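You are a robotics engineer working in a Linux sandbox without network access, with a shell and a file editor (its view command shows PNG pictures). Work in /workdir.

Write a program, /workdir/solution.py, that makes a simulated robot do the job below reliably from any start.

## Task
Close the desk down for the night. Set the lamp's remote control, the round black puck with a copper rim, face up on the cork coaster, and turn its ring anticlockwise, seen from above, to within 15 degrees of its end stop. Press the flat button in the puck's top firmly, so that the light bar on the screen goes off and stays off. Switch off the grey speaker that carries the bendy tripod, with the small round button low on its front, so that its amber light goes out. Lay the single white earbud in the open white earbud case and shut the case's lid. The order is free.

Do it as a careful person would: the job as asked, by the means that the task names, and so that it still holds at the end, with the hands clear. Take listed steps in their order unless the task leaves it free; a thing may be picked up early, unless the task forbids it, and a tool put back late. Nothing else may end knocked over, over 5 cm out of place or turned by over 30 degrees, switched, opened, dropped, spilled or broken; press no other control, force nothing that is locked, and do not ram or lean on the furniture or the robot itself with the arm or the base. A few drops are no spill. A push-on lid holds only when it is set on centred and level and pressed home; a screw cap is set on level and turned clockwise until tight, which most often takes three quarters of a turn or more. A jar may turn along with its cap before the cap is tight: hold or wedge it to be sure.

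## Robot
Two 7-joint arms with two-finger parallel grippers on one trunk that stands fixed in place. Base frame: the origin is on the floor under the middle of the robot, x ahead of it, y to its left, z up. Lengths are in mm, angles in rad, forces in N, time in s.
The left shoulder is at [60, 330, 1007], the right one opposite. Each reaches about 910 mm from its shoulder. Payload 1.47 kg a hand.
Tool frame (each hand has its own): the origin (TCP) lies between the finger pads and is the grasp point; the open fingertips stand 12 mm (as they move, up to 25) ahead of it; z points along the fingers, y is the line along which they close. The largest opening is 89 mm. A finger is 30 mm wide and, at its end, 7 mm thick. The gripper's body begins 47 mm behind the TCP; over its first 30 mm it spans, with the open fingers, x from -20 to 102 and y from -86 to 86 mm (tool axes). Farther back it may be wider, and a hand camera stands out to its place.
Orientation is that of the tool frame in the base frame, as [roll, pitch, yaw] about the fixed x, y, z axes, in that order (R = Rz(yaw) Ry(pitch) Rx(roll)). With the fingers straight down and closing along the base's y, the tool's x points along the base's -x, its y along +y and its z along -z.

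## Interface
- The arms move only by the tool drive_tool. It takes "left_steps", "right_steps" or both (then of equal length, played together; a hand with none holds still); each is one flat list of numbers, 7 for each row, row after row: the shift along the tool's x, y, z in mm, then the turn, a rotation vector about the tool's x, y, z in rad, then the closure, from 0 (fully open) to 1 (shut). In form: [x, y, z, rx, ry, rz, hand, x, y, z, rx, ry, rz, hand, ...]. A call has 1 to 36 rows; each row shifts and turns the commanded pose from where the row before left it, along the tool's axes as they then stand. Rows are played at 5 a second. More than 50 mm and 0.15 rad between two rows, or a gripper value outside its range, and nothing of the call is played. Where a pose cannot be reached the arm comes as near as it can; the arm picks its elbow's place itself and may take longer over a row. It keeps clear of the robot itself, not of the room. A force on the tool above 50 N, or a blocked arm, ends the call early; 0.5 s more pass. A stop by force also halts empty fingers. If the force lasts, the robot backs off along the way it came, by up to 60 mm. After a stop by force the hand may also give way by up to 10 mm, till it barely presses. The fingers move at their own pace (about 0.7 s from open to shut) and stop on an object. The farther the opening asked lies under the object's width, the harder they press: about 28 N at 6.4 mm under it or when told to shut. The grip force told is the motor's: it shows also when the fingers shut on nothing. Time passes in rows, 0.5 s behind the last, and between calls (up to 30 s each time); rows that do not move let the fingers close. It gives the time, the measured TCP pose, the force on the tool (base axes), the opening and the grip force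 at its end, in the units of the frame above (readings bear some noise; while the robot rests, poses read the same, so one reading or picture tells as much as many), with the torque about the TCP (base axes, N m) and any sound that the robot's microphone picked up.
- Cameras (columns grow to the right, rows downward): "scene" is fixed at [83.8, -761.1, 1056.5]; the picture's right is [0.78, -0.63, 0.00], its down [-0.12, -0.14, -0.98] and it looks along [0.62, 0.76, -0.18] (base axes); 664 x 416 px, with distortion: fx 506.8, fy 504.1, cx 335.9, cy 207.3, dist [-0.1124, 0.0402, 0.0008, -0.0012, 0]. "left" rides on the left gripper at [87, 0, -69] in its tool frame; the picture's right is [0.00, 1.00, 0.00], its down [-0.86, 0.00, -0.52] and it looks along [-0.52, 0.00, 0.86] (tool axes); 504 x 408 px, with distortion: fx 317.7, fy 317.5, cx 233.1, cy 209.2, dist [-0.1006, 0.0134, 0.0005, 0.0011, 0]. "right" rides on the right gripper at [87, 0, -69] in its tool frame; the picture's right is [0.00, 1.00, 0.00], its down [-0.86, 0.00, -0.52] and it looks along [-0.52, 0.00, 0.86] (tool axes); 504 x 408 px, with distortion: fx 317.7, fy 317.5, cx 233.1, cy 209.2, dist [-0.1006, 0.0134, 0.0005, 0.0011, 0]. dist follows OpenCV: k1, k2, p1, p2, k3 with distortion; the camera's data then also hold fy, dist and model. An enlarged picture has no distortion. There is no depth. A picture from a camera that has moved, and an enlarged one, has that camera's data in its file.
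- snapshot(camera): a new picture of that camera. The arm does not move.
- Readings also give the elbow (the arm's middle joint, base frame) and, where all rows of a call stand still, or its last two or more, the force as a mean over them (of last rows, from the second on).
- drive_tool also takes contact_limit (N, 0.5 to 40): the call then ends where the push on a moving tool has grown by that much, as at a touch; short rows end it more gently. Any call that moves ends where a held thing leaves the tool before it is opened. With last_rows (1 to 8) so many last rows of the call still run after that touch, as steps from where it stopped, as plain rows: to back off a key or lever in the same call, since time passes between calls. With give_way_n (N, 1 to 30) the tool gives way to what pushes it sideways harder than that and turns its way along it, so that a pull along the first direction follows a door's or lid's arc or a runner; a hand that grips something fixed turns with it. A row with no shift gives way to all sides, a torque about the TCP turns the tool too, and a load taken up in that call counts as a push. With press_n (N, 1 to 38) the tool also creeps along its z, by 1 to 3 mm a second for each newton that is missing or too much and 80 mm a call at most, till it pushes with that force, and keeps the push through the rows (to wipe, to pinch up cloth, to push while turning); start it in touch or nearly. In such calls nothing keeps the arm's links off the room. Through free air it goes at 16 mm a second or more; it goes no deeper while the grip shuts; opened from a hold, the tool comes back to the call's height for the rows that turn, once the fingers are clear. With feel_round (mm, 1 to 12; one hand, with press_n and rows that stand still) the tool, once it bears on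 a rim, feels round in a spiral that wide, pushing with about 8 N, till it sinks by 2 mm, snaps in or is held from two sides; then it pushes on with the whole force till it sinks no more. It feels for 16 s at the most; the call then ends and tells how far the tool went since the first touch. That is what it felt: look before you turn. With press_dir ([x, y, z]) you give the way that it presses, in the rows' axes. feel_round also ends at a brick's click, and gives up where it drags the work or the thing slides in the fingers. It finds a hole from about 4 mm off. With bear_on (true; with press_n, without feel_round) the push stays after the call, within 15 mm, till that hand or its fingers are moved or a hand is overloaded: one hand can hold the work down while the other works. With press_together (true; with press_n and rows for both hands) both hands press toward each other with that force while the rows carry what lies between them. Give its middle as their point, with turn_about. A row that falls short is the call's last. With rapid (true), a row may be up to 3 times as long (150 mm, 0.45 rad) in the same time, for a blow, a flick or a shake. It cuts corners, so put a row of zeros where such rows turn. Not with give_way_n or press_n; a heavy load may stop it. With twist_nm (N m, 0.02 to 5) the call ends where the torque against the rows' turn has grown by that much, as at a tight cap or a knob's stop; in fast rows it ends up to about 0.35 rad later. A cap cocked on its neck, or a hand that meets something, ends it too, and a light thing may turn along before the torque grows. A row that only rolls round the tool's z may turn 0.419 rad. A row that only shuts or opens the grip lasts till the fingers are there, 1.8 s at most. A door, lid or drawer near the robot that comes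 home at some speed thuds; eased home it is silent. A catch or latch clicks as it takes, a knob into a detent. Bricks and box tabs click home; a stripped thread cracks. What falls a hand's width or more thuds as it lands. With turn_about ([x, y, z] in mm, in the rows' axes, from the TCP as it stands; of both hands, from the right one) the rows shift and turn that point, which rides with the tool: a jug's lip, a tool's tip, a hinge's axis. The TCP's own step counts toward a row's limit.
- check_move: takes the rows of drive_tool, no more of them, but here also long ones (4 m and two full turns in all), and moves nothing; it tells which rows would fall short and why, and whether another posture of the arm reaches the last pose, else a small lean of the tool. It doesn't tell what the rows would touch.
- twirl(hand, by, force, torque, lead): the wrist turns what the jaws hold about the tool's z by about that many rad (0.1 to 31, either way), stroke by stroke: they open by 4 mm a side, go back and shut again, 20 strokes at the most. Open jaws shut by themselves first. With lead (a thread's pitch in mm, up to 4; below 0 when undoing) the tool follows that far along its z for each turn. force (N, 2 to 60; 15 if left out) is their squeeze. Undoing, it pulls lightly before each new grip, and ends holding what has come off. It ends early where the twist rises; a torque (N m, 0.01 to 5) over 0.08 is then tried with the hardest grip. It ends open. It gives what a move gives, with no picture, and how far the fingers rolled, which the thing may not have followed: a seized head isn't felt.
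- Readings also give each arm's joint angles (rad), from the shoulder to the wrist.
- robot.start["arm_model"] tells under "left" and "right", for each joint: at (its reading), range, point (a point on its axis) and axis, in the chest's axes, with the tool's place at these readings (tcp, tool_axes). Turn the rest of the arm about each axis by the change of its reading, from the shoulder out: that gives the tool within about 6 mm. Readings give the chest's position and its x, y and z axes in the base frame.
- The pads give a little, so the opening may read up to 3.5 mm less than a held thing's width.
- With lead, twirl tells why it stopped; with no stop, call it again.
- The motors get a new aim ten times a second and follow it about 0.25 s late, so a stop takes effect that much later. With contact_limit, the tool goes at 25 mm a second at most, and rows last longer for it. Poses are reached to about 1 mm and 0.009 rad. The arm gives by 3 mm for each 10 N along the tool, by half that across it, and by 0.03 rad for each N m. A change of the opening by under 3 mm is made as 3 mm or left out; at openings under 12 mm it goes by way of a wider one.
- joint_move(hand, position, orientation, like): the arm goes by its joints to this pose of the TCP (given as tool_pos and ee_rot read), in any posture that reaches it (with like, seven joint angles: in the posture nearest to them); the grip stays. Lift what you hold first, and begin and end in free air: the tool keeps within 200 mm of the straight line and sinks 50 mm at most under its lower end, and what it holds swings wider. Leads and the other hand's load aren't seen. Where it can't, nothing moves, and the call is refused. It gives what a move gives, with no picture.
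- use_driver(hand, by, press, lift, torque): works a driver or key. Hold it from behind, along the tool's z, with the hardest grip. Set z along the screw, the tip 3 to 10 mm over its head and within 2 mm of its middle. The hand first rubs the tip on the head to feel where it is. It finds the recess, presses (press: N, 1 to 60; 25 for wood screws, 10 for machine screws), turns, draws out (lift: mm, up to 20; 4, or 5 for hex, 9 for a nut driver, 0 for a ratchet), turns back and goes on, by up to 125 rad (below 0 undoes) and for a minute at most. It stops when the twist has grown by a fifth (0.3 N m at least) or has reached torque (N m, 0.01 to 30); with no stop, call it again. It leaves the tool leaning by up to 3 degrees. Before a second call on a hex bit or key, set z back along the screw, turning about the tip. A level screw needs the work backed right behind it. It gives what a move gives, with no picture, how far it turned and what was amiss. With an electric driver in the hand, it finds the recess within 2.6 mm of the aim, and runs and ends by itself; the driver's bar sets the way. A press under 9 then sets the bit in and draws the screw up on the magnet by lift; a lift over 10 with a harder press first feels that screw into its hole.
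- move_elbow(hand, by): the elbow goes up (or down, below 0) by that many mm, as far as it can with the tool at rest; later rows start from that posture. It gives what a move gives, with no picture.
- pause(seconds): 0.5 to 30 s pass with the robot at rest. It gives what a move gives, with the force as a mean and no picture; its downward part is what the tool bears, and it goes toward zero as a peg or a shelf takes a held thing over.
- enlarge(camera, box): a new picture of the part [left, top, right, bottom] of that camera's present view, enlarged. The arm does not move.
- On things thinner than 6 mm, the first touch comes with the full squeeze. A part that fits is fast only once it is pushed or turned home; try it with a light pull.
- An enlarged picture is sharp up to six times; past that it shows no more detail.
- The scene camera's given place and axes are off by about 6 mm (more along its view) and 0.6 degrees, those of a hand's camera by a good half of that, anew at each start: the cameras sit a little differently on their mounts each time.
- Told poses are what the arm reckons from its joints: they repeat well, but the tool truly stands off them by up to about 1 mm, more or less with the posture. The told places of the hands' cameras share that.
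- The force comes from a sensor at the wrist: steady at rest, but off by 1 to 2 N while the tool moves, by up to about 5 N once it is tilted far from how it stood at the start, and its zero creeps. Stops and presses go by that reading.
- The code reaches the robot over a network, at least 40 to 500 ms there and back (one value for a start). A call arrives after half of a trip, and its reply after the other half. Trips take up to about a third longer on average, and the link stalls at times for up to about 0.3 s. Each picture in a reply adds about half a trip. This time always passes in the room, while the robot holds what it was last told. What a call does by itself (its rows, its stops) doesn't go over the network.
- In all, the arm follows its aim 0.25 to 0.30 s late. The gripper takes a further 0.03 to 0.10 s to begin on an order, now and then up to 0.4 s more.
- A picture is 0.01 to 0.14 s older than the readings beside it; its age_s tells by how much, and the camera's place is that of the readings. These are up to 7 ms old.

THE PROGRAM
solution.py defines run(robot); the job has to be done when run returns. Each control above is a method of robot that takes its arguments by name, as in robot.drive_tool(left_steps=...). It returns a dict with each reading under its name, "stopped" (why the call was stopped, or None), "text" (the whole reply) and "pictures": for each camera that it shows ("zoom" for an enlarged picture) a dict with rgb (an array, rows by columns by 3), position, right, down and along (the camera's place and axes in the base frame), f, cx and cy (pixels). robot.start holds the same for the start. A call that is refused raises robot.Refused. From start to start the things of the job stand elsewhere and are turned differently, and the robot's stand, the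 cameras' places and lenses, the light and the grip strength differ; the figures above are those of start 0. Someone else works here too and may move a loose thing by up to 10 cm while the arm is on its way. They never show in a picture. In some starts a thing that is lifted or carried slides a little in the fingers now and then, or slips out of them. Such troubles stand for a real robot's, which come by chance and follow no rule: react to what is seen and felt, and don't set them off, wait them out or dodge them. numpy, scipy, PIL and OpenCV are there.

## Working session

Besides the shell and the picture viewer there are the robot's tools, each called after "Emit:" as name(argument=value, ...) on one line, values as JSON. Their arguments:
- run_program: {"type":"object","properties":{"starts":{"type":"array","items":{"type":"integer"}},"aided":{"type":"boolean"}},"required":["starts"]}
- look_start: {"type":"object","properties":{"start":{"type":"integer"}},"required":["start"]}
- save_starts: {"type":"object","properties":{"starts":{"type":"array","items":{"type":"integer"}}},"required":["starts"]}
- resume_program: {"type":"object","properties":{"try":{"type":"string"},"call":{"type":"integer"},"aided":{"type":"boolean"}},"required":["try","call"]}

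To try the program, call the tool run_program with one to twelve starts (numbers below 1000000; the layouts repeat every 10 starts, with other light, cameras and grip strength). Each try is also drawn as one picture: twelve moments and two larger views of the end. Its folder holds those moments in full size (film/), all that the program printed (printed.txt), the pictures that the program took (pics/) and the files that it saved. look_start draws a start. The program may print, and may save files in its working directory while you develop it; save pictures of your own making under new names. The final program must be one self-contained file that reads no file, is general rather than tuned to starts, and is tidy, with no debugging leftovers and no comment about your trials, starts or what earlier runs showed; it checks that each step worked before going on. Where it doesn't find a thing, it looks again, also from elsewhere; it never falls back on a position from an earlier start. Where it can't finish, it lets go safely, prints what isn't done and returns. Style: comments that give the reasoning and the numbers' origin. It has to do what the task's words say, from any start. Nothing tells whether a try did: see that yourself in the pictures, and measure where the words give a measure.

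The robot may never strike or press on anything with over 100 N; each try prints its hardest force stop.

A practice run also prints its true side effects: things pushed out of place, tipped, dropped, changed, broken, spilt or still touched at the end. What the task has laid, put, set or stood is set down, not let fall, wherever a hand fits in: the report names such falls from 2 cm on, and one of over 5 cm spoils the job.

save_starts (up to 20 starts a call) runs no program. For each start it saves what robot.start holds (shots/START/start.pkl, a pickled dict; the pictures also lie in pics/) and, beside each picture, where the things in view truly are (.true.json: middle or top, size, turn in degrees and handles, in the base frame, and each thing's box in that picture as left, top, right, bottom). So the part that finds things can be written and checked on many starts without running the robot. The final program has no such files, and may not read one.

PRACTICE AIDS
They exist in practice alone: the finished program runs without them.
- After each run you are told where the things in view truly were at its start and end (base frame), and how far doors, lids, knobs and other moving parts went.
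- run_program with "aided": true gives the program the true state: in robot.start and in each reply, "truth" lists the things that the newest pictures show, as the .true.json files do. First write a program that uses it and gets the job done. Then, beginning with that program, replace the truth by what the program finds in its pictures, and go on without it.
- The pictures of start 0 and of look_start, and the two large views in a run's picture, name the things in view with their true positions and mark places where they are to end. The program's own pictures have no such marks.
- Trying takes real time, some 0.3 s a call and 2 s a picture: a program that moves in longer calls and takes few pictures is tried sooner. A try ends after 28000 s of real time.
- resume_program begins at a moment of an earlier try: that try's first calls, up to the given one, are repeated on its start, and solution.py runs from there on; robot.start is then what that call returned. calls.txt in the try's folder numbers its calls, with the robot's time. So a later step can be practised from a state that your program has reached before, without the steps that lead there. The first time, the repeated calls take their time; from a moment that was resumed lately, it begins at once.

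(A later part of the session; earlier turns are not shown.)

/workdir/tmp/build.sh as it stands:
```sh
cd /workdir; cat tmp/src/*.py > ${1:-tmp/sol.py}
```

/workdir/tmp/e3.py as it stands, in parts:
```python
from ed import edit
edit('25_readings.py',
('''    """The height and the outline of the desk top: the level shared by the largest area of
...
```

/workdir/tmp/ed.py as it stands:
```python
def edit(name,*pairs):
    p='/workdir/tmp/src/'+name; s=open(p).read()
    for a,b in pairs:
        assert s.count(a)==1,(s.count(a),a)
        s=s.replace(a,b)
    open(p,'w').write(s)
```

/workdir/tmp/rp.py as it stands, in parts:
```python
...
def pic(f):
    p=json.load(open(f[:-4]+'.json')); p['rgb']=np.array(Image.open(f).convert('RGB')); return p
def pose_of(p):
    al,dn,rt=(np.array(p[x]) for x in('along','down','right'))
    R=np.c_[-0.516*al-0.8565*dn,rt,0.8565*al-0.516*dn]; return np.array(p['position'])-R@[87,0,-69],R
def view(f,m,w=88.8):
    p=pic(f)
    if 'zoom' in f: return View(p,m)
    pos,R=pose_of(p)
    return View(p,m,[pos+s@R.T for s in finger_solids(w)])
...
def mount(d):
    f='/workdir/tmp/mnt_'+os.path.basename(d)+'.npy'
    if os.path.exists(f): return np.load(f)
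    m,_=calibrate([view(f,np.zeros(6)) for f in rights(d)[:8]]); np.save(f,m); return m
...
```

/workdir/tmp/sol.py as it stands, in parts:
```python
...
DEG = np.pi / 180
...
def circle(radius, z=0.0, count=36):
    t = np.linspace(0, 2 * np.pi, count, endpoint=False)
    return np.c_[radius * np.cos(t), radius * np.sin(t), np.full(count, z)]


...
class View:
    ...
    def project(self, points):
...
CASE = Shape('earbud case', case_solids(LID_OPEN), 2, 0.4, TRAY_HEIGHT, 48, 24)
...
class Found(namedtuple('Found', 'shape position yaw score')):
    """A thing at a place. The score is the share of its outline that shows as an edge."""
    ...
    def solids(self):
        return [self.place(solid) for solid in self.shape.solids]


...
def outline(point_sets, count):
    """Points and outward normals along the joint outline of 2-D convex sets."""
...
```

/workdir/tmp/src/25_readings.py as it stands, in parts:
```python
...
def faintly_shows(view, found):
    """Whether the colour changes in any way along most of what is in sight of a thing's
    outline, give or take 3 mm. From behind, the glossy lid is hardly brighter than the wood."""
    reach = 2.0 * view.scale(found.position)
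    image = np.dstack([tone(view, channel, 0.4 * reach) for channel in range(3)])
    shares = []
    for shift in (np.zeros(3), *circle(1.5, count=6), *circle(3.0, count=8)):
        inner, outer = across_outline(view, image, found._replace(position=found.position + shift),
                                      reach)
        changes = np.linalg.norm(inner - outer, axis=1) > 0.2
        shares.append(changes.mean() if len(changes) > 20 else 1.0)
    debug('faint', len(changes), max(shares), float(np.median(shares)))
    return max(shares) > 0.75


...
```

View /workdir/tmp/m.png

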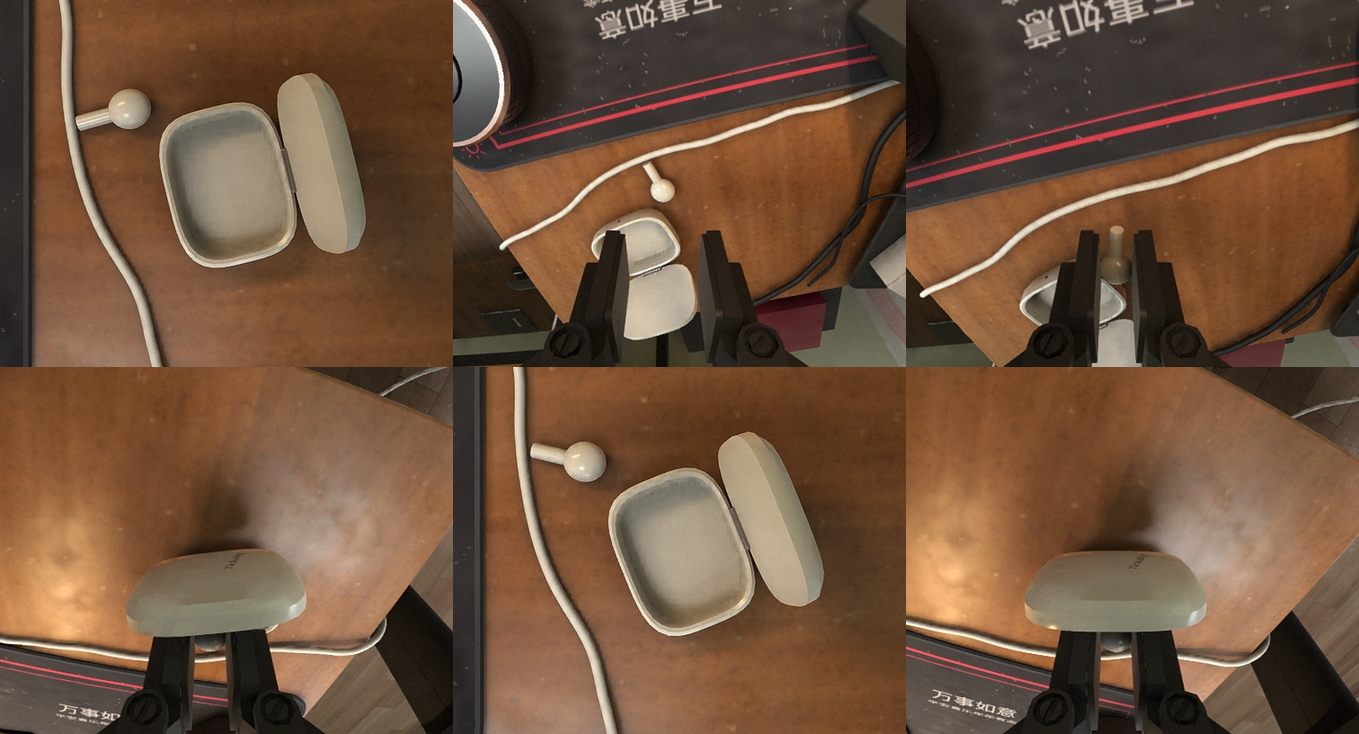

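```bash
cd /workdir/tmp && cat > t23.py <<'E'
from rp import *
import cv2
d='../runs/020_start69'; m=mount(d)
c=Found(CASE,np.array([601.5,-301.7,760.8]),104*DEG,0)
ims=[]
for n,w in (('092',30),('101',14),('104',14)):
    f=f'{d}/pics/{n}_right.png'; v=view(f,m,w)
    print(n,pose_of(pic(f))[0].round(1), np.arctan2(*(-pose_of(pic(f))[1][1::-1,0]))/DEG)
    im=cv2.resize(v.rgb,None,fx=3,fy=3,interpolation=cv2.INTER_CUBIC)
    rim,_=outline([v.project(s) for s in c.solids()],48)
    for p in rim: cv2.circle(im,tuple(np.int32(p*3+1)),2,(0,255,0),-1)
    for s in v.hidden: cv2.polylines(im,[cv2.convexHull(np.int32(v.project(s)*3+1))],True,(255,0,0),1)
    ims.append(im[560:1224,330:1030])
Image.fromarray(np.hstack(ims)).resize((1500,474)).save('m.png')
E
python3 t23.py
```

```text
092 [ 630.7 -259.3  854.9] -103.95952144840741
101 [ 632.1 -259.1  811.8] -103.99088895262467
104 [ 601.5 -301.9  811.7] 104.43978024607773
```

View /workdir/tmp/m.png

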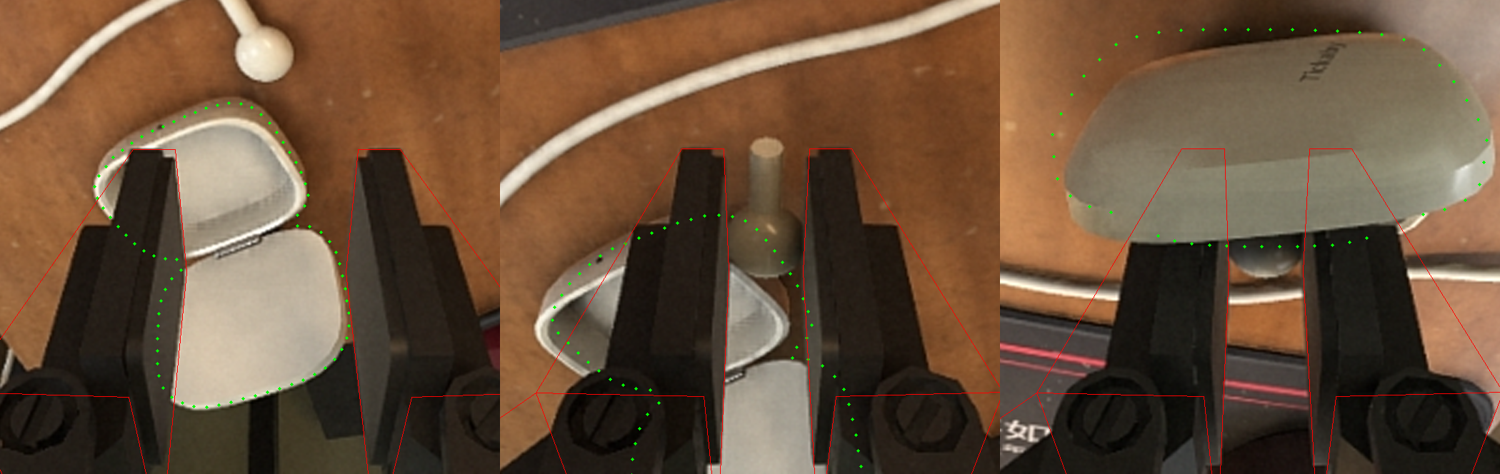

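```bash
cd /workdir/tmp && python3 - <<'E'
from ed import edit
edit('25_readings.py',("changes.mean() if len(changes) > 20 else 1.0)","changes.mean() if len(changes) > 10 else 1.0)"))
E
cd ..; sh tmp/build.sh; sh tmp/build.sh solution.py; python3 -c "import solution"
```

```text
(no output)
```

Emit:
run_program(starts=[170,2281,33392,404,55503,6615,777726,8837,99948,10059])

```text
start 170: the program ran to its end; ended at 196 s after 154 calls; force stops 0; side effects: none; picture: runs/021_start170/film.png
truly, at the start (base frame, mm): lamp controller middle [560.0, -120.0, 771.0], turned -90.0 degrees; coaster middle [570.0, 20.0, 766.0], turned -90.0 degrees; brightness ring middle [560.0, -120.0, 787.0], turned to 150.0 degrees (shut 0.0, open 180.0); lamp button middle [560.0, -120.0, 794.0], slid to -0.0 (shut 0.0, open 2.0); bench speaker power button middle [771.0, -368.0, 920.0], slid to -0.0 (shut 0.0, open 2.0); earbud middle [533.0, -199.0, 768.0], turned 68.0 degrees; earbud case middle [628.0, -354.0, 767.0], turned 173.0 degrees; earbud case lid middle [624.0, -387.0, 795.0], turned to 100.0 degrees (shut 0.0, open 105.0); side tripod leg end middle [811.0, -441.0, 1155.0], turned to -0.0 degrees (shut 0.0, open 60.0); side tripod leg middle [838.0, -397.0, 1198.0], turned to 0.0 degrees (shut 0.0, open 60.0); charging cable middle [550.0, -393.0, 713.0]; paper towel middle [540.0, 177.0, 768.0], its own corners [[470.0, 132.0, 760.0], [490.0, 118.0, 784.0], [588.0, 108.0, 768.0], [569.0, 105.0, 763.0]], 53% lying open
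truly, at the end (base frame, mm): lamp controller middle [571.0, 24.0, 777.0], turned -85.0 degrees; coaster middle [571.0, 21.0, 766.0], turned -89.0 degrees; brightness ring middle [571.0, 24.0, 793.0], turned to 0.0 degrees (shut 0.0, open 180.0); lamp button middle [571.0, 24.0, 800.0], slid to -0.0 (shut 0.0, open 2.0); bench speaker power button middle [770.0, -367.0, 919.0], slid to -0.0 (shut 0.0, open 2.0); earbud case middle [629.0, -354.0, 767.0], turned 173.0 degrees; earbud case lid middle [629.0, -354.0, 780.0], turned to -0.0 degrees (shut 0.0, open 105.0); ctrl key middle [641.0, 283.0, 774.0], slid to -0.0 (shut 0.0, open 1.0); fn key middle [646.0, 258.0, 774.0], slid to -0.0 (shut 0.0, open 1.0); shift key middle [662.0, 280.0, 775.0], slid to -0.0 (shut 0.0, open 1.0); paper towel middle [540.0, 177.0, 768.0], its own corners [[470.0, 132.0, 760.0], [490.0, 118.0, 784.0], [588.0, 108.0, 768.0], [569.0, 105.0, 763.0]], 53% lying open; alt key middle [650.0, 235.0, 774.0], slid to -0.0 (shut 0.0, open 1.0); caps key middle [681.0, 288.0, 776.0], slid to -0.0 (shut 0.0, open 1.0); z key middle [668.0, 250.0, 775.0], slid to -0.0 (shut 0.0, open 1.0); a key middle [686.0, 263.0, 776.0], slid to -0.0 (shut 0.0, open 1.0); x key middle [671.0, 232.0, 775.0], slid to -0.0 (shut 0.0, open 1.0)
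truly, parts that move: brightness ring turns from 0 (shut) to 180 (open) degrees: 150 at the start, -0 to 150 on the way, 0 at the end; lamp button slides from 0 (shut) to 2 (open) mm: -0 at the start, -0 to 2 on the way, -0 at the end; bench speaker power button slides from 0 (shut) to 2 (open) mm: -0 at the start, -0 to 1.3 on the way, -0 at the end; earbud case lid turns from 0 (shut) to 105 (open) degrees: 100 at the start, -0 to 100.1 on the way, -0 at the end; side tripod leg end turns from 0 (shut) to 60 (open) degrees: -0 at the start, -0 to -0 on the way, -0 at the end; side tripod leg turns from 0 (shut) to 60 (open) degrees: 0 at the start, 0 to 0 on the way, 0 at the end; ctrl key slides from 0 (shut) to 1 (open) mm: -0 at the start, -0 to -0 on the way, -0 at the end; fn key slides from 0 (shut) to 1 (open) mm: -0 at the start, -0 to -0 on the way, -0 at the end
The desk is closed down.

start 2281: the program ran to its end; ended at 203 s after 159 calls; force stops 0; side effects: none; picture: runs/021_start2281/film.png
truly, at the start (base frame, mm): lamp controller middle [647.0, -81.0, 771.0], turned 1.0 degrees; coaster middle [670.0, 20.0, 766.0], turned -90.0 degrees; brightness ring middle [647.0, -81.0, 787.0], turned to 150.0 degrees (shut 0.0, open 180.0); lamp button middle [647.0, -81.0, 794.0], slid to -0.0 (shut 0.0, open 2.0); bench speaker power button middle [871.0, -368.0, 920.0], slid to -0.0 (shut 0.0, open 2.0); earbud middle [647.0, -176.0, 768.0], turned -89.0 degrees; earbud case middle [690.0, -373.0, 767.0], turned -131.0 degrees; earbud case lid middle [715.0, -394.0, 795.0], turned to 100.0 degrees (shut 0.0, open 105.0)
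truly, at the end (base frame, mm): lamp controller middle [673.0, 16.0, 777.0], turned 6.0 degrees; coaster middle [672.0, 19.0, 766.0], turned -89.0 degrees; brightness ring middle [673.0, 16.0, 793.0], turned to 0.0 degrees (shut 0.0, open 180.0); lamp button middle [673.0, 16.0, 800.0], slid to -0.0 (shut 0.0, open 2.0); bench speaker power button middle [870.0, -367.0, 920.0], slid to -0.0 (shut 0.0, open 2.0); earbud case middle [690.0, -372.0, 767.0], turned -131.0 degrees; earbud case lid middle [690.0, -372.0, 780.0], turned to -0.0 degrees (shut 0.0, open 105.0); paper towel middle [640.0, 177.0, 768.0], its own corners [[570.0, 132.0, 760.0], [590.0, 118.0, 784.0], [688.0, 108.0, 768.0], [669.0, 105.0, 763.0]], 53% lying open; ctrl key middle [741.0, 283.0, 774.0], slid to -0.0 (shut 0.0, open 1.0); fn key middle [746.0, 258.0, 774.0], slid to -0.0 (shut 0.0, open 1.0); shift key middle [762.0, 280.0, 775.0], slid to -0.0 (shut 0.0, open 1.0); alt key middle [750.0, 235.0, 774.0], slid to -0.0 (shut 0.0, open 1.0); floss pick middle [689.0, 510.0, 764.0], turned 146.0 degrees; z key middle [768.0, 250.0, 775.0], slid to -0.0 (shut 0.0, open 1.0); caps key middle [781.0, 288.0, 776.0], slid to -0.0 (shut 0.0, open 1.0); x key middle [771.0, 232.0, 775.0], slid to -0.0 (shut 0.0, open 1.0)
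truly, parts that move: brightness ring turns from 0 (shut) to 180 (open) degrees: 150 at the start, -0 to 150.1 on the way, 0 at the end; lamp button slides from 0 (shut) to 2 (open) mm: -0 at the start, -0 to 2 on the way, -0 at the end; bench speaker power button slides from 0 (shut) to 2 (open) mm: -0 at the start, -0 to 0.8 on the way, -0 at the end; earbud case lid turns from 0 (shut) to 105 (open) degrees: 100 at the start, -0 to 100.1 on the way, -0 at the end; ctrl key slides from 0 (shut) to 1 (open) mm: -0 at the start, -0 to -0 on the way, -0 at the end; fn key slides from 0 (shut) to 1 (open) mm: -0 at the start, -0 to -0 on the way, -0 at the end; shift key slides from 0 (shut) to 1 (open) mm: -0 at the start, -0 to -0 on the way, -0 at the end; alt key slides from 0 (shut) to 1 (open) mm: -0 at the start, -0 to -0 on the way, -0 at the end
The desk is closed down.

start 33392: the program ran to its end; ended at 245 s after 154 calls; force stops 0; side effects: none; picture: runs/021_start33392/film.png
truly, at the start (base frame, mm): lamp controller middle [661.0, -82.0, 771.0], turned -180.0 degrees; coaster middle [670.0, 20.0, 766.0], turned -90.0 degrees; brightness ring middle [661.0, -82.0, 787.0], turned to 150.0 degrees (shut 0.0, open 180.0); lamp button middle [661.0, -82.0, 794.0], slid to -0.0 (shut 0.0, open 2.0); bench speaker power button middle [871.0, -368.0, 920.0], slid to -0.0 (shut 0.0, open 2.0); earbud middle [637.0, -194.0, 768.0], turned -6.0 degrees; earbud case middle [712.0, -351.0, 767.0], turned 152.0 degrees; earbud case lid middle [697.0, -380.0, 795.0], turned to 100.0 degrees (shut 0.0, open 105.0); paper towel middle [640.0, 177.0, 768.0], its own corners [[570.0, 132.0, 760.0], [590.0, 118.0, 784.0], [688.0,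 108.0, 768.0], [669.0, 105.0, 763.0]], 53% lying open; menu key middle [783.0, 72.0, 774.0], slid to -0.0 (shut 0.0, open 1.0); second ctrl key middle [788.0, 44.0, 774.0], slid to -0.0 (shut 0.0, open 1.0); second alt key middle [778.0, 97.0, 774.0], slid to -0.0 (shut 0.0, open 1.0); left key middle [793.0, 17.0, 774.0], slid to -0.0 (shut 0.0, open 1.0); down key middle [797.0, -2.0, 774.0], slid to -0.0 (shut 0.0, open 1.0); right key middle [801.0, -20.0, 774.0], slid to -0.0 (shut 0.0, open 1.0); space key middle [764.0, 166.0, 774.0], slid to -0.0 (shut 0.0, open 1.0)
truly, at the end (base frame, mm): lamp controller middle [671.0, 22.0, 777.0], turned -176.0 degrees; coaster middle [671.0, 21.0, 766.0], turned -90.0 degrees; brightness ring middle [671.0, 22.0, 793.0], turned to 0.0 degrees (shut 0.0, open 180.0); lamp button middle [671.0, 22.0, 800.0], slid to -0.0 (shut 0.0, open 2.0); bench speaker power button middle [870.0, -367.0, 920.0], slid to -0.0 (shut 0.0, open 2.0); earbud case middle [712.0, -352.0, 767.0], turned 152.0 degrees; earbud case lid middle [712.0, -352.0, 780.0], turned to -0.0 degrees (shut 0.0, open 105.0); paper towel middle [640.0, 177.0, 768.0], its own corners [[570.0, 132.0, 760.0], [590.0, 118.0, 784.0], [688.0, 108.0, 768.0], [669.0, 105.0, 763.0]], 53% lying open; ctrl key middle [741.0, 283.0, 774.0], slid to -0.0 (shut 0.0, open 1.0); fn key middle [746.0, 258.0, 774.0], slid to -0.0 (shut 0.0, open 1.0); shift key middle [762.0, 280.0, 775.0], slid to -0.0 (shut 0.0, open 1.0); alt key middle [750.0, 235.0, 774.0], slid to -0.0 (shut 0.0, open 1.0); z key middle [768.0, 250.0, 775.0], slid to -0.0 (shut 0.0, open 1.0); caps key middle [781.0, 288.0, 776.0], slid to -0.0 (shut 0.0, open 1.0); x key middle [771.0, 232.0, 775.0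], slid to -0.0 (shut 0.0, open 1.0); a key middle [786.0, 263.0, 776.0], slid to -0.0 (shut 0.0, open 1.0)
truly, parts that move: brightness ring turns from 0 (shut) to 180 (open) degrees: 150 at the start, -0 to 150 on the way, 0 at the end; lamp button slides from 0 (shut) to 2 (open) mm: -0 at the start, -0 to 2 on the way, -0 at the end; bench speaker power button slides from 0 (shut) to 2 (open) mm: -0 at the start, -0 to 0.8 on the way, -0 at the end; earbud case lid turns from 0 (shut) to 105 (open) degrees: 100 at the start, -0 to 100.1 on the way, -0 at the end; menu key slides from 0 (shut) to 1 (open) mm: -0 at the start, -0 to -0 on the way, -0 at the end; second ctrl key slides from 0 (shut) to 1 (open) mm: -0 at the start, -0 to -0 on the way, -0 at the end; second alt key slides from 0 (shut) to 1 (open) mm: -0 at the start, -0 to -0 on the way, -0 at the end; left key slides from 0 (shut) to 1 (open) mm: -0 at the start, -0 to -0 on the way, -0 at the end
The desk is closed down.

start 404: the program ran to its end; ended at 229 s after 153 calls; force stops 0; side effects: none; picture: runs/021_start404/film.png
truly, at the start (base frame, mm): lamp controller middle [637.0, -160.0, 771.0], turned 94.0 degrees; coaster middle [670.0, -30.0, 766.0], turned -90.0 degrees; brightness ring middle [637.0, -160.0, 787.0], turned to 150.0 degrees (shut 0.0, open 180.0); lamp button middle [637.0, -160.0, 794.0], slid to -0.0 (shut 0.0, open 2.0); bench speaker power button middle [871.0, -418.0, 920.0], slid to -0.0 (shut 0.0, open 2.0); earbud middle [732.0, -262.0, 768.0], turned 61.0 degrees; earbud case middle [696.0, -407.0, 767.0], turned -113.0 degrees; earbud case lid middle [726.0, -420.0, 795.0], turned to 100.0 degrees (shut 0.0, open 105.0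); paper towel middle [640.0, 127.0, 768.0], its own corners [[570.0, 82.0, 760.0], [590.0, 68.0, 784.0], [688.0, 58.0, 768.0], [669.0, 55.0, 763.0]], 53% lying open
truly, at the end (base frame, mm): lamp controller middle [671.0, -29.0, 777.0], turned 98.0 degrees; coaster middle [670.0, -30.0, 766.0], turned -90.0 degrees; brightness ring middle [671.0, -29.0, 793.0], turned to 0.0 degrees (shut 0.0, open 180.0); lamp button middle [671.0, -29.0, 800.0], slid to -0.0 (shut 0.0, open 2.0); bench speaker power button middle [870.0, -417.0, 920.0], slid to -0.0 (shut 0.0, open 2.0); earbud case middle [696.0, -406.0, 767.0], turned -113.0 degrees; earbud case lid middle [696.0, -406.0, 780.0], turned to -0.0 degrees (shut 0.0, open 105.0); floss pick middle [689.0, 460.0, 764.0], turned 146.0 degrees; paper towel middle [640.0, 127.0, 768.0], its own corners [[570.0, 82.0, 760.0], [590.0, 68.0, 784.0], [688.0, 58.0, 768.0], [669.0, 55.0, 763.0]], 53% lying open; ctrl key middle [741.0, 233.0, 774.0], slid to -0.0 (shut 0.0, open 1.0); fn key middle [746.0, 208.0, 774.0], slid to -0.0 (shut 0.0, open 1.0); shift key middle [762.0, 230.0, 775.0], slid to -0.0 (shut 0.0, open 1.0); alt key middle [750.0, 185.0, 774.0], slid to -0.0 (shut 0.0, open 1.0); caps key middle [781.0, 238.0, 776.0], slid to -0.0 (shut 0.0, open 1.0); cable cover middle [798.0, 393.0, 778.0], turned -95.0 degrees; z key middle [768.0, 200.0, 775.0], slid to -0.0 (shut 0.0, open 1.0)
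truly, parts that move: brightness ring turns from 0 (shut) to 180 (open) degrees: 150 at the start, -0 to 150.3 on the way, 0 at the end; lamp button slides from 0 (shut) to 2 (open) mm: -0 at the start, -0 to 2 on the way, -0 at the end; bench speaker power button slides from 0 (shut) to 2 (open) mm: -0 at the start, -0 to 1.1 on the way, -0 at the end; earbud case lid turns from 0 (shut) to 105 (open) degrees: 100 at the start, -0 to 100.1 on the way, -0 at the end; alt key slides from 0 (shut) to 1 (open) mm: -0 at the start, -0 to -0 on the way, -0 at the end; x key slides from 0 (shut) to 1 (open) mm: -0 at the start, -0 to -0 on the way, -0 at the end; s key slides from 0 (shut) to 1 (open) mm: -0 at the start, -0 to -0 on the way, -0 at the end; c key slides from 0 (shut) to 1 (open) mm: -0 at the start, -0 to -0 on the way, -0 at the end
The desk is closed down.

start 55503: the program ran to its end; ended at 240 s after 151 calls; force stops 0; side effects: none; picture: runs/021_start55503/film.png
truly, at the start (base frame, mm): lamp controller middle [597.0, -123.0, 771.0], turned 167.0 degrees; coaster middle [620.0, 20.0, 766.0], turned -90.0 degrees; brightness ring middle [597.0, -123.0, 787.0], turned to 150.0 degrees (shut 0.0, open 180.0); lamp button middle [597.0, -123.0, 794.0], slid to -0.0 (shut 0.0, open 2.0); bench speaker power button middle [821.0, -368.0, 920.0], slid to -0.0 (shut 0.0, open 2.0); earbud middle [658.0, -205.0, 768.0], turned 112.0 degrees; earbud case middle [569.0, -330.0, 767.0], turned 99.0 degrees; earbud case lid middle [537.0, -335.0, 795.0], turned to 100.0 degrees (shut 0.0, open 105.0); paper towel middle [590.0, 177.0, 768.0], its own corners [[520.0, 132.0, 760.0], [540.0, 118.0, 784.0], [638.0, 108.0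, 768.0], [619.0, 105.0, 763.0]], 53% lying open; menu key middle [733.0, 72.0, 774.0], slid to -0.0 (shut 0.0, open 1.0); second alt key middle [728.0, 97.0, 774.0], slid to -0.0 (shut 0.0, open 1.0); second ctrl key middle [738.0, 44.0, 774.0], slid to -0.0 (shut 0.0, open 1.0); left key middle [743.0, 17.0, 774.0], slid to -0.0 (shut 0.0, open 1.0); down key middle [747.0, -2.0, 774.0], slid to -0.0 (shut 0.0, open 1.0); space key middle [714.0, 166.0, 774.0], slid to -0.0 (shut 0.0, open 1.0); right key middle [751.0, -20.0, 774.0], slid to -0.0 (shut 0.0, open 1.0)
truly, at the end (base frame, mm): lamp controller middle [622.0, 22.0, 777.0], turned 171.0 degrees; coaster middle [620.0, 20.0, 766.0], turned -89.0 degrees; brightness ring middle [622.0, 22.0, 793.0], turned to 0.0 degrees (shut 0.0, open 180.0); lamp button middle [622.0, 22.0, 800.0], slid to -0.0 (shut 0.0, open 2.0); bench speaker power button middle [820.0, -367.0, 919.0], slid to -0.0 (shut 0.0, open 2.0); earbud case middle [569.0, -330.0, 767.0], turned 99.0 degrees; earbud case lid middle [569.0, -330.0, 780.0], turned to -0.0 degrees (shut 0.0, open 105.0); paper towel middle [590.0, 177.0, 768.0], its own corners [[520.0, 132.0, 760.0], [540.0, 118.0, 784.0], [638.0, 108.0, 768.0], [619.0, 105.0, 763.0]], 53% lying open; ctrl key middle [691.0, 283.0, 774.0], slid to -0.0 (shut 0.0, open 1.0); fn key middle [696.0, 258.0, 774.0], slid to -0.0 (shut 0.0, open 1.0); shift key middle [712.0, 280.0, 775.0], slid to -0.0 (shut 0.0, open 1.0); alt key middle [700.0, 235.0, 774.0], slid to -0.0 (shut 0.0, open 1.0); z key middle [718.0, 250.0, 775.0], slid to -0.0 (shut 0.0, open 1.0); caps key middle [731.0, 288.0, 776.0], slid to -0.0 (shut 0.0, open 1.0); x key middle [721.0, 232.0, 775.0], slid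 to -0.0 (shut 0.0, open 1.0); a key middle [736.0, 263.0, 776.0], slid to -0.0 (shut 0.0, open 1.0)
truly, parts that move: brightness ring turns from 0 (shut) to 180 (open) degrees: 150 at the start, -0 to 150.4 on the way, 0 at the end; lamp button slides from 0 (shut) to 2 (open) mm: -0 at the start, -0 to 2 on the way, -0 at the end; bench speaker power button slides from 0 (shut) to 2 (open) mm: -0 at the start, -0 to 0.9 on the way, -0 at the end; earbud case lid turns from 0 (shut) to 105 (open) degrees: 100 at the start, -0 to 100.1 on the way, -0 at the end; menu key slides from 0 (shut) to 1 (open) mm: -0 at the start, -0 to -0 on the way, -0 at the end; second alt key slides from 0 (shut) to 1 (open) mm: -0 at the start, -0 to -0 on the way, -0 at the end; second ctrl key slides from 0 (shut) to 1 (open) mm: -0 at the start, -0 to -0 on the way, -0 at the end; left key slides from 0 (shut) to 1 (open) mm: -0 at the start, -0 to -0 on the way, -0 at the end
The desk is closed down.

start 6615: the program ran to its end; ended at 205 s after 165 calls; force stops 0; side effects: none; picture: runs/021_start6615/film.png
truly, at the start (base frame, mm): lamp controller middle [599.0, -112.0, 771.0], turned 148.0 degrees; coaster middle [620.0, 20.0, 766.0], turned -90.0 degrees; brightness ring middle [599.0, -112.0, 787.0], turned to 150.0 degrees (shut 0.0, open 180.0); lamp button middle [599.0, -112.0, 794.0], slid to -0.0 (shut 0.0, open 2.0); bench speaker power button middle [821.0, -368.0, 920.0], slid to -0.0 (shut 0.0, open 2.0); earbud middle [601.0, -208.0, 768.0], turned 176.0 degrees; earbud case middle [576.0, -337.0, 767.0], turned -101.0 degrees; earbud case lid middle [608.0, -343.0, 795.0], turned to 100.0 degrees (shut 0.0, open 105.0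)
truly, at the end (base frame, mm): lamp controller middle [622.0, 22.0, 777.0], turned 152.0 degrees; coaster middle [621.0, 20.0, 766.0], turned -89.0 degrees; brightness ring middle [622.0, 22.0, 793.0], turned to 0.0 degrees (shut 0.0, open 180.0); lamp button middle [622.0, 22.0, 800.0], slid to -0.0 (shut 0.0, open 2.0); bench speaker power button middle [820.0, -367.0, 919.0], slid to -0.0 (shut 0.0, open 2.0); earbud case middle [576.0, -337.0, 767.0], turned -101.0 degrees; earbud case lid middle [576.0, -337.0, 780.0], turned to -0.0 degrees (shut 0.0, open 105.0); paper towel middle [590.0, 177.0, 768.0], its own corners [[520.0, 132.0, 760.0], [540.0, 118.0, 784.0], [638.0, 108.0, 768.0], [619.0, 105.0, 763.0]], 53% lying open; ctrl key middle [691.0, 283.0, 774.0], slid to -0.0 (shut 0.0, open 1.0); fn key middle [696.0, 258.0, 774.0], slid to -0.0 (shut 0.0, open 1.0); shift key middle [712.0, 280.0, 775.0], slid to -0.0 (shut 0.0, open 1.0); alt key middle [700.0, 235.0, 774.0], slid to -0.0 (shut 0.0, open 1.0); z key middle [718.0, 250.0, 775.0], slid to -0.0 (shut 0.0, open 1.0); caps key middle [731.0, 288.0, 776.0], slid to -0.0 (shut 0.0, open 1.0); floss pick middle [639.0, 510.0, 764.0], turned 146.0 degrees; x key middle [721.0, 232.0, 775.0], slid to -0.0 (shut 0.0, open 1.0)
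truly, parts that move: brightness ring turns from 0 (shut) to 180 (open) degrees: 150 at the start, 0 to 150 on the way, 0 at the end; lamp button slides from 0 (shut) to 2 (open) mm: -0 at the start, -0 to 2 on the way, -0 at the end; bench speaker power button slides from 0 (shut) to 2 (open) mm: -0 at the start, -0 to 1.9 on the way, -0 at the end; earbud case lid turns from 0 (shut) to 105 (open) degrees: 100 at the start, -0 to 100.1 on the way, -0 at the end; ctrl key slides from 0 (shut) to 1 (open) mm: -0 at the start, -0 to -0 on the way, -0 at the end; fn key slides from 0 (shut) to 1 (open) mm: -0 at the start, -0 to -0 on the way, -0 at the end; shift key slides from 0 (shut) to 1 (open) mm: -0 at the start, -0 to -0 on the way, -0 at the end; alt key slides from 0 (shut) to 1 (open) mm: -0 at the start, -0 to -0 on the way, -0 at the end
The desk is closed down.

start 777726: the program ran to its end; ended at 223 s after 153 calls; force stops 0; side effects: none; picture: runs/021_start777726/film.png
truly, at the start (base frame, mm): lamp controller middle [643.0, -187.0, 771.0], turned 13.0 degrees; coaster middle [670.0, -30.0, 766.0], turned -90.0 degrees; brightness ring middle [643.0, -187.0, 787.0], turned to 150.0 degrees (shut 0.0, open 180.0); lamp button middle [643.0, -187.0, 794.0], slid to -0.0 (shut 0.0, open 2.0); bench speaker power button middle [871.0, -418.0, 920.0], slid to -0.0 (shut 0.0, open 2.0); earbud middle [726.0, -228.0, 768.0], turned 162.0 degrees; earbud case middle [694.0, -369.0, 767.0], turned 114.0 degrees; earbud case lid middle [664.0, -383.0, 795.0], turned to 100.0 degrees (shut 0.0, open 105.0); charging cable middle [650.0, -443.0, 713.0]; side tripod leg end middle [911.0, -491.0, 1155.0], turned to -0.0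 degrees (shut 0.0, open 60.0)
truly, at the end (base frame, mm): lamp controller middle [673.0, -29.0, 777.0], turned 17.0 degrees; coaster middle [672.0, -30.0, 766.0], turned -90.0 degrees; brightness ring middle [673.0, -29.0, 793.0], turned to 0.0 degrees (shut 0.0, open 180.0); lamp button middle [673.0, -29.0, 800.0], slid to -0.0 (shut 0.0, open 2.0); bench speaker power button middle [870.0, -417.0, 920.0], slid to -0.0 (shut 0.0, open 2.0); earbud case middle [694.0, -370.0, 767.0], turned 114.0 degrees; earbud case lid middle [694.0, -370.0, 780.0], turned to -0.0 degrees (shut 0.0, open 105.0); floss pick middle [689.0, 460.0, 764.0], turned 146.0 degrees; paper towel middle [640.0, 127.0, 768.0], its own corners [[570.0, 82.0, 760.0], [590.0, 68.0, 784.0], [688.0, 58.0, 768.0], [669.0, 55.0, 763.0]], 53% lying open; ctrl key middle [741.0, 233.0, 774.0], slid to -0.0 (shut 0.0, open 1.0); floss pick middle [706.0, 492.0, 764.0], turned 148.0 degrees; fn key middle [746.0, 208.0, 774.0], slid to -0.0 (shut 0.0, open 1.0); shift key middle [762.0, 230.0, 775.0], slid to -0.0 (shut 0.0, open 1.0); alt key middle [750.0, 185.0, 774.0], slid to -0.0 (shut 0.0, open 1.0); caps key middle [781.0, 238.0, 776.0], slid to -0.0 (shut 0.0, open 1.0); cable cover middle [798.0, 393.0, 778.0], turned -95.0 degrees
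truly, parts that move: brightness ring turns from 0 (shut) to 180 (open) degrees: 150 at the start, -0 to 150.4 on the way, 0 at the end; lamp button slides from 0 (shut) to 2 (open) mm: -0 at the start, -0 to 2 on the way, -0 at the end; bench speaker power button slides from 0 (shut) to 2 (open) mm: -0 at the start, -0 to 0.9 on the way, -0 at the end; earbud case lid turns from 0 (shut) to 105 (open) degrees: 100 at the start, 0 to 100.1 on the way, -0 at the end; side tripod leg end turns from 0 (shut) to 60 (open) degrees: -0 at the start, -0 to -0 on the way, -0 at the end; ctrl key slides from 0 (shut) to 1 (open) mm: -0 at the start, -0 to -0 on the way, -0 at the end; fn key slides from 0 (shut) to 1 (open) mm: -0 at the start, -0 to -0 on the way, -0 at the end; shift key slides from 0 (shut) to 1 (open) mm: -0 at the start, -0 to -0 on the way, -0 at the end
The desk is closed down.

start 8837: the program ran to its end; ended at 258 s after 160 calls; force stops 0; side effects: none; picture: runs/021_start8837/film.png
truly, at the start (base frame, mm): lamp controller middle [560.0, -120.0, 771.0], turned -90.0 degrees; coaster middle [570.0, 20.0, 766.0], turned -90.0 degrees; brightness ring middle [560.0, -120.0, 787.0], turned to 150.0 degrees (shut 0.0, open 180.0); lamp button middle [560.0, -120.0, 794.0], slid to -0.0 (shut 0.0, open 2.0); bench speaker power button middle [770.0, -368.0, 920.0], slid to -0.0 (shut 0.0, open 2.0); earbud middle [530.0, -199.0, 768.0], turned -37.0 degrees; earbud case middle [535.0, -265.0, 770.0], turned -50.0 degrees; earbud case lid middle [560.0, -243.0, 795.0], turned to 93.1 degrees (shut 0.0, open 105.0); paper towel middle [540.0, 177.0, 768.0], its own corners [[470.0, 132.0, 760.0], [490.0, 118.0,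 784.0], [588.0, 108.0, 768.0], [569.0, 105.0, 763.0]], 53% lying open; second ctrl key middle [688.0, 44.0, 774.0], slid to -0.0 (shut 0.0, open 1.0); menu key middle [683.0, 72.0, 774.0], slid to -0.0 (shut 0.0, open 1.0); left key middle [693.0, 17.0, 774.0], slid to -0.0 (shut 0.0, open 1.0); down key middle [697.0, -2.0, 774.0], slid to -0.0 (shut 0.0, open 1.0); second alt key middle [678.0, 97.0, 774.0], slid to -0.0 (shut 0.0, open 1.0); right key middle [701.0, -20.0, 774.0], slid to -0.0 (shut 0.0, open 1.0); second shift key middle [706.0, 55.0, 775.0], slid to -0.0 (shut 0.0, open 1.0)
truly, at the end (base frame, mm): lamp controller middle [573.0, 21.0, 777.0], turned -85.0 degrees; coaster middle [571.0, 20.0, 766.0], turned -90.0 degrees; brightness ring middle [573.0, 21.0, 793.0], turned to 0.0 degrees (shut 0.0, open 180.0); lamp button middle [573.0, 21.0, 800.0], slid to -0.0 (shut 0.0, open 2.0); bench speaker power button middle [770.0, -367.0, 920.0], slid to -0.0 (shut 0.0, open 2.0); earbud case middle [535.0, -265.0, 769.0], turned -52.0 degrees; earbud case lid middle [536.0, -264.0, 783.0], turned to -0.0 degrees (shut 0.0, open 105.0); ctrl key middle [641.0, 283.0, 774.0], slid to -0.0 (shut 0.0, open 1.0); fn key middle [646.0, 258.0, 774.0], slid to -0.0 (shut 0.0, open 1.0); shift key middle [662.0, 280.0, 775.0], slid to -0.0 (shut 0.0, open 1.0); paper towel middle [540.0, 177.0, 768.0], its own corners [[470.0, 132.0, 760.0], [490.0, 118.0, 784.0], [588.0, 108.0, 768.0], [569.0, 105.0, 763.0]], 53% lying open; alt key middle [650.0, 235.0, 774.0], slid to -0.0 (shut 0.0, open 1.0); caps key middle [681.0, 288.0, 776.0], slid to -0.0 (shut 0.0, open 1.0); z key middle [668.0, 250.0, 775.0], slid to -0.0 (shut 0.0, open 1.0); a key middle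 [686.0, 263.0, 776.0], slid to -0.0 (shut 0.0, open 1.0); x key middle [671.0, 232.0, 775.0], slid to -0.0 (shut 0.0, open 1.0)
truly, parts that move: brightness ring turns from 0 (shut) to 180 (open) degrees: 150 at the start, -0 to 150.3 on the way, 0 at the end; lamp button slides from 0 (shut) to 2 (open) mm: -0 at the start, -0 to 2 on the way, -0 at the end; bench speaker power button slides from 0 (shut) to 2 (open) mm: -0 at the start, -0 to 2 on the way, -0 at the end; earbud case lid turns from 0 (shut) to 105 (open) degrees: 93.1 at the start, 0 to 93.3 on the way, -0 at the end; second ctrl key slides from 0 (shut) to 1 (open) mm: -0 at the start, -0 to -0 on the way, -0 at the end; menu key slides from 0 (shut) to 1 (open) mm: -0 at the start, -0 to -0 on the way, -0 at the end; left key slides from 0 (shut) to 1 (open) mm: -0 at the start, -0 to -0 on the way, -0 at the end; down key slides from 0 (shut) to 1 (open) mm: -0 at the start, -0 to -0 on the way, -0 at the end
The desk is closed down.

start 99948: the program ran to its end; ended at 241 s after 155 calls; force stops 0; side effects: none; picture: runs/021_start99948/film.png
truly, at the start (base frame, mm): lamp controller middle [540.0, -170.0, 771.0], turned 3.0 degrees; coaster middle [547.0, -14.0, 766.0], turned 90.0 degrees; brightness ring middle [540.0, -170.0, 787.0], turned to 150.0 degrees (shut 0.0, open 180.0); lamp button middle [540.0, -170.0, 794.0], slid to -0.0 (shut 0.0, open 2.0); bench speaker power button middle [770.0, -368.0, 920.0], slid to -0.0 (shut 0.0, open 2.0); earbud middle [643.0, -177.0, 768.0], turned -88.0 degrees; earbud case middle [593.0, -304.0, 767.0], turned -147.0 degrees; earbud case lid middle [611.0, -331.0, 795.0], turned to 100.1 degrees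 (shut 0.0, open 105.0); paper towel middle [540.0, 177.0, 768.0], its own corners [[470.0, 132.0, 760.0], [490.0, 118.0, 784.0], [588.0, 108.0, 768.0], [569.0, 105.0, 763.0]], 53% lying open; second alt key middle [678.0, 97.0, 774.0], slid to -0.0 (shut 0.0, open 1.0); menu key middle [683.0, 72.0, 774.0], slid to -0.0 (shut 0.0, open 1.0); second ctrl key middle [688.0, 44.0, 774.0], slid to -0.0 (shut 0.0, open 1.0); space key middle [664.0, 166.0, 774.0], slid to -0.0 (shut 0.0, open 1.0); left key middle [693.0, 17.0, 774.0], slid to -0.0 (shut 0.0, open 1.0); desk mat middle [659.0, 162.0, 761.0], turned -90.0 degrees; down key middle [697.0, -2.0, 774.0], slid to -0.0 (shut 0.0, open 1.0)
truly, at the end (base frame, mm): lamp controller middle [548.0, -10.0, 777.0], turned 7.0 degrees; coaster middle [549.0, -13.0, 766.0], turned 90.0 degrees; brightness ring middle [548.0, -10.0, 793.0], turned to 0.0 degrees (shut 0.0, open 180.0); lamp button middle [548.0, -10.0, 800.0], slid to -0.0 (shut 0.0, open 2.0); bench speaker power button middle [770.0, -367.0, 919.0], slid to -0.0 (shut 0.0, open 2.0); earbud case middle [593.0, -303.0, 767.0], turned -147.0 degrees; earbud case lid middle [593.0, -303.0, 780.0], turned to -0.0 degrees (shut 0.0, open 105.0); ctrl key middle [641.0, 283.0, 774.0], slid to -0.0 (shut 0.0, open 1.0); fn key middle [646.0, 258.0, 774.0], slid to -0.0 (shut 0.0, open 1.0); shift key middle [662.0, 280.0, 775.0], slid to -0.0 (shut 0.0, open 1.0); paper towel middle [540.0, 177.0, 768.0], its own corners [[470.0, 132.0, 760.0], [490.0, 118.0, 784.0], [588.0, 108.0, 768.0], [569.0, 105.0, 763.0]], 53% lying open; alt key middle [650.0, 235.0, 774.0], slid to -0.0 (shut 0.0, open 1.0); caps key middle [681.0, 288.0, 776.0], slid to -0.0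 (shut 0.0, open 1.0); z key middle [668.0, 250.0, 775.0], slid to -0.0 (shut 0.0, open 1.0); a key middle [686.0, 263.0, 776.0], slid to -0.0 (shut 0.0, open 1.0); x key middle [671.0, 232.0, 775.0], slid to -0.0 (shut 0.0, open 1.0)
truly, parts that move: brightness ring turns from 0 (shut) to 180 (open) degrees: 150 at the start, 0 to 150 on the way, 0 at the end; lamp button slides from 0 (shut) to 2 (open) mm: -0 at the start, -0 to 2 on the way, -0 at the end; bench speaker power button slides from 0 (shut) to 2 (open) mm: -0 at the start, -0 to 1.4 on the way, -0 at the end; earbud case lid turns from 0 (shut) to 105 (open) degrees: 100.1 at the start, -0 to 100.1 on the way, -0 at the end; second alt key slides from 0 (shut) to 1 (open) mm: -0 at the start, -0 to -0 on the way, -0 at the end; menu key slides from 0 (shut) to 1 (open) mm: -0 at the start, -0 to -0 on the way, -0 at the end; second ctrl key slides from 0 (shut) to 1 (open) mm: -0 at the start, -0 to -0 on the way, -0 at the end; space key slides from 0 (shut) to 1 (open) mm: -0 at the start, -0 to -0 on the way, -0 at the end
The desk is closed down.

start 10059: the program ran to its end; ended at 226 s after 152 calls; force stops 0; side effects: none; picture: runs/021_start10059/film.png
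truly, at the start (base frame, mm): lamp controller middle [549.0, -165.0, 771.0], turned 26.0 degrees; coaster middle [570.0, 20.0, 766.0], turned -90.0 degrees; brightness ring middle [549.0, -165.0, 787.0], turned to 150.0 degrees (shut 0.0, open 180.0); lamp button middle [549.0, -165.0, 794.0], slid to -0.0 (shut 0.0, open 2.0); bench speaker power button middle [770.0, -368.0, 920.0], slid to -0.0 (shut 0.0, open 2.0); earbud middle [535.0, -57.0, 768.0], turned -116.0 degrees; earbud case middle [601.0, -301.0, 767.0], turned -166.0 degrees; earbud case lid middle [609.0, -333.0, 795.0], turned to 100.0 degrees (shut 0.0, open 105.0); charging cable middle [550.0, -393.0, 713.0]; paper towel middle [540.0, 177.0, 768.0], its own corners [[470.0, 132.0, 760.0], [490.0, 118.0, 784.0], [588.0, 108.0, 768.0], [569.0, 105.0, 763.0]], 53% lying open; second alt key middle [678.0, 97.0, 774.0], slid to -0.0 (shut 0.0, open 1.0); menu key middle [683.0, 72.0, 774.0], slid to -0.0 (shut 0.0, open 1.0); side tripod leg middle [838.0, -397.0, 1198.0], turned to 0.0 degrees (shut 0.0, open 60.0); second ctrl key middle [688.0, 44.0, 774.0], slid to -0.0 (shut 0.0, open 1.0); space key middle [664.0, 166.0, 774.0], slid to -0.0 (shut 0.0, open 1.0); left key middle [693.0, 17.0, 774.0], slid to -0.0 (shut 0.0, open 1.0)
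truly, at the end (base frame, mm): lamp controller middle [571.0, 21.0, 777.0], turned 31.0 degrees; coaster middle [570.0, 20.0, 766.0], turned -89.0 degrees; brightness ring middle [571.0, 21.0, 793.0], turned to 0.0 degrees (shut 0.0, open 180.0); lamp button middle [571.0, 21.0, 800.0], slid to -0.0 (shut 0.0, open 2.0); bench speaker power button middle [770.0, -367.0, 920.0], slid to -0.0 (shut 0.0, open 2.0); earbud case middle [601.0, -308.0, 767.0], turned -165.0 degrees; earbud case lid middle [601.0, -308.0, 780.0], turned to -0.0 degrees (shut 0.0, open 105.0); ctrl key middle [641.0, 283.0, 774.0], slid to -0.0 (shut 0.0, open 1.0); fn key middle [646.0, 258.0, 774.0], slid to -0.0 (shut 0.0, open 1.0); shift key middle [662.0, 280.0, 775.0], slid to -0.0 (shut 0.0, open 1.0); paper towel middle [540.0, 177.0, 768.0], its own corners [[470.0, 132.0, 760.0], [490.0, 118.0, 784.0], [588.0, 108.0, 768.0], [569.0, 105.0, 763.0]], 53% lying open; alt key middle [650.0, 235.0, 774.0], slid to -0.0 (shut 0.0, open 1.0); caps key middle [681.0, 288.0, 776.0], slid to -0.0 (shut 0.0, open 1.0); z key middle [668.0, 250.0, 775.0], slid to -0.0 (shut 0.0, open 1.0); a key middle [686.0, 263.0, 776.0], slid to -0.0 (shut 0.0, open 1.0); x key middle [671.0, 232.0, 775.0], slid to -0.0 (shut 0.0, open 1.0)
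truly, parts that move: brightness ring turns from 0 (shut) to 180 (open) degrees: 150 at the start, -0 to 150.2 on the way, 0 at the end; lamp button slides from 0 (shut) to 2 (open) mm: -0 at the start, -0 to 2 on the way, -0 at the end; bench speaker power button slides from 0 (shut) to 2 (open) mm: -0 at the start, -0 to 1.5 on the way, -0 at the end; earbud case lid turns from 0 (shut) to 105 (open) degrees: 100 at the start, -0 to 100.1 on the way, -0 at the end; second alt key slides from 0 (shut) to 1 (open) mm: -0 at the start, -0 to -0 on the way, -0 at the end; menu key slides from 0 (shut) to 1 (open) mm: -0 at the start, -0 to -0 on the way, -0 at the end; side tripod leg turns from 0 (shut) to 60 (open) degrees: 0 at the start, 0 to 0 on the way, 0 at the end; second ctrl key slides from 0 (shut) to 1 (open) mm: -0 at the start, -0 to -0 on the way, -0 at the end
The desk is closed down.
```

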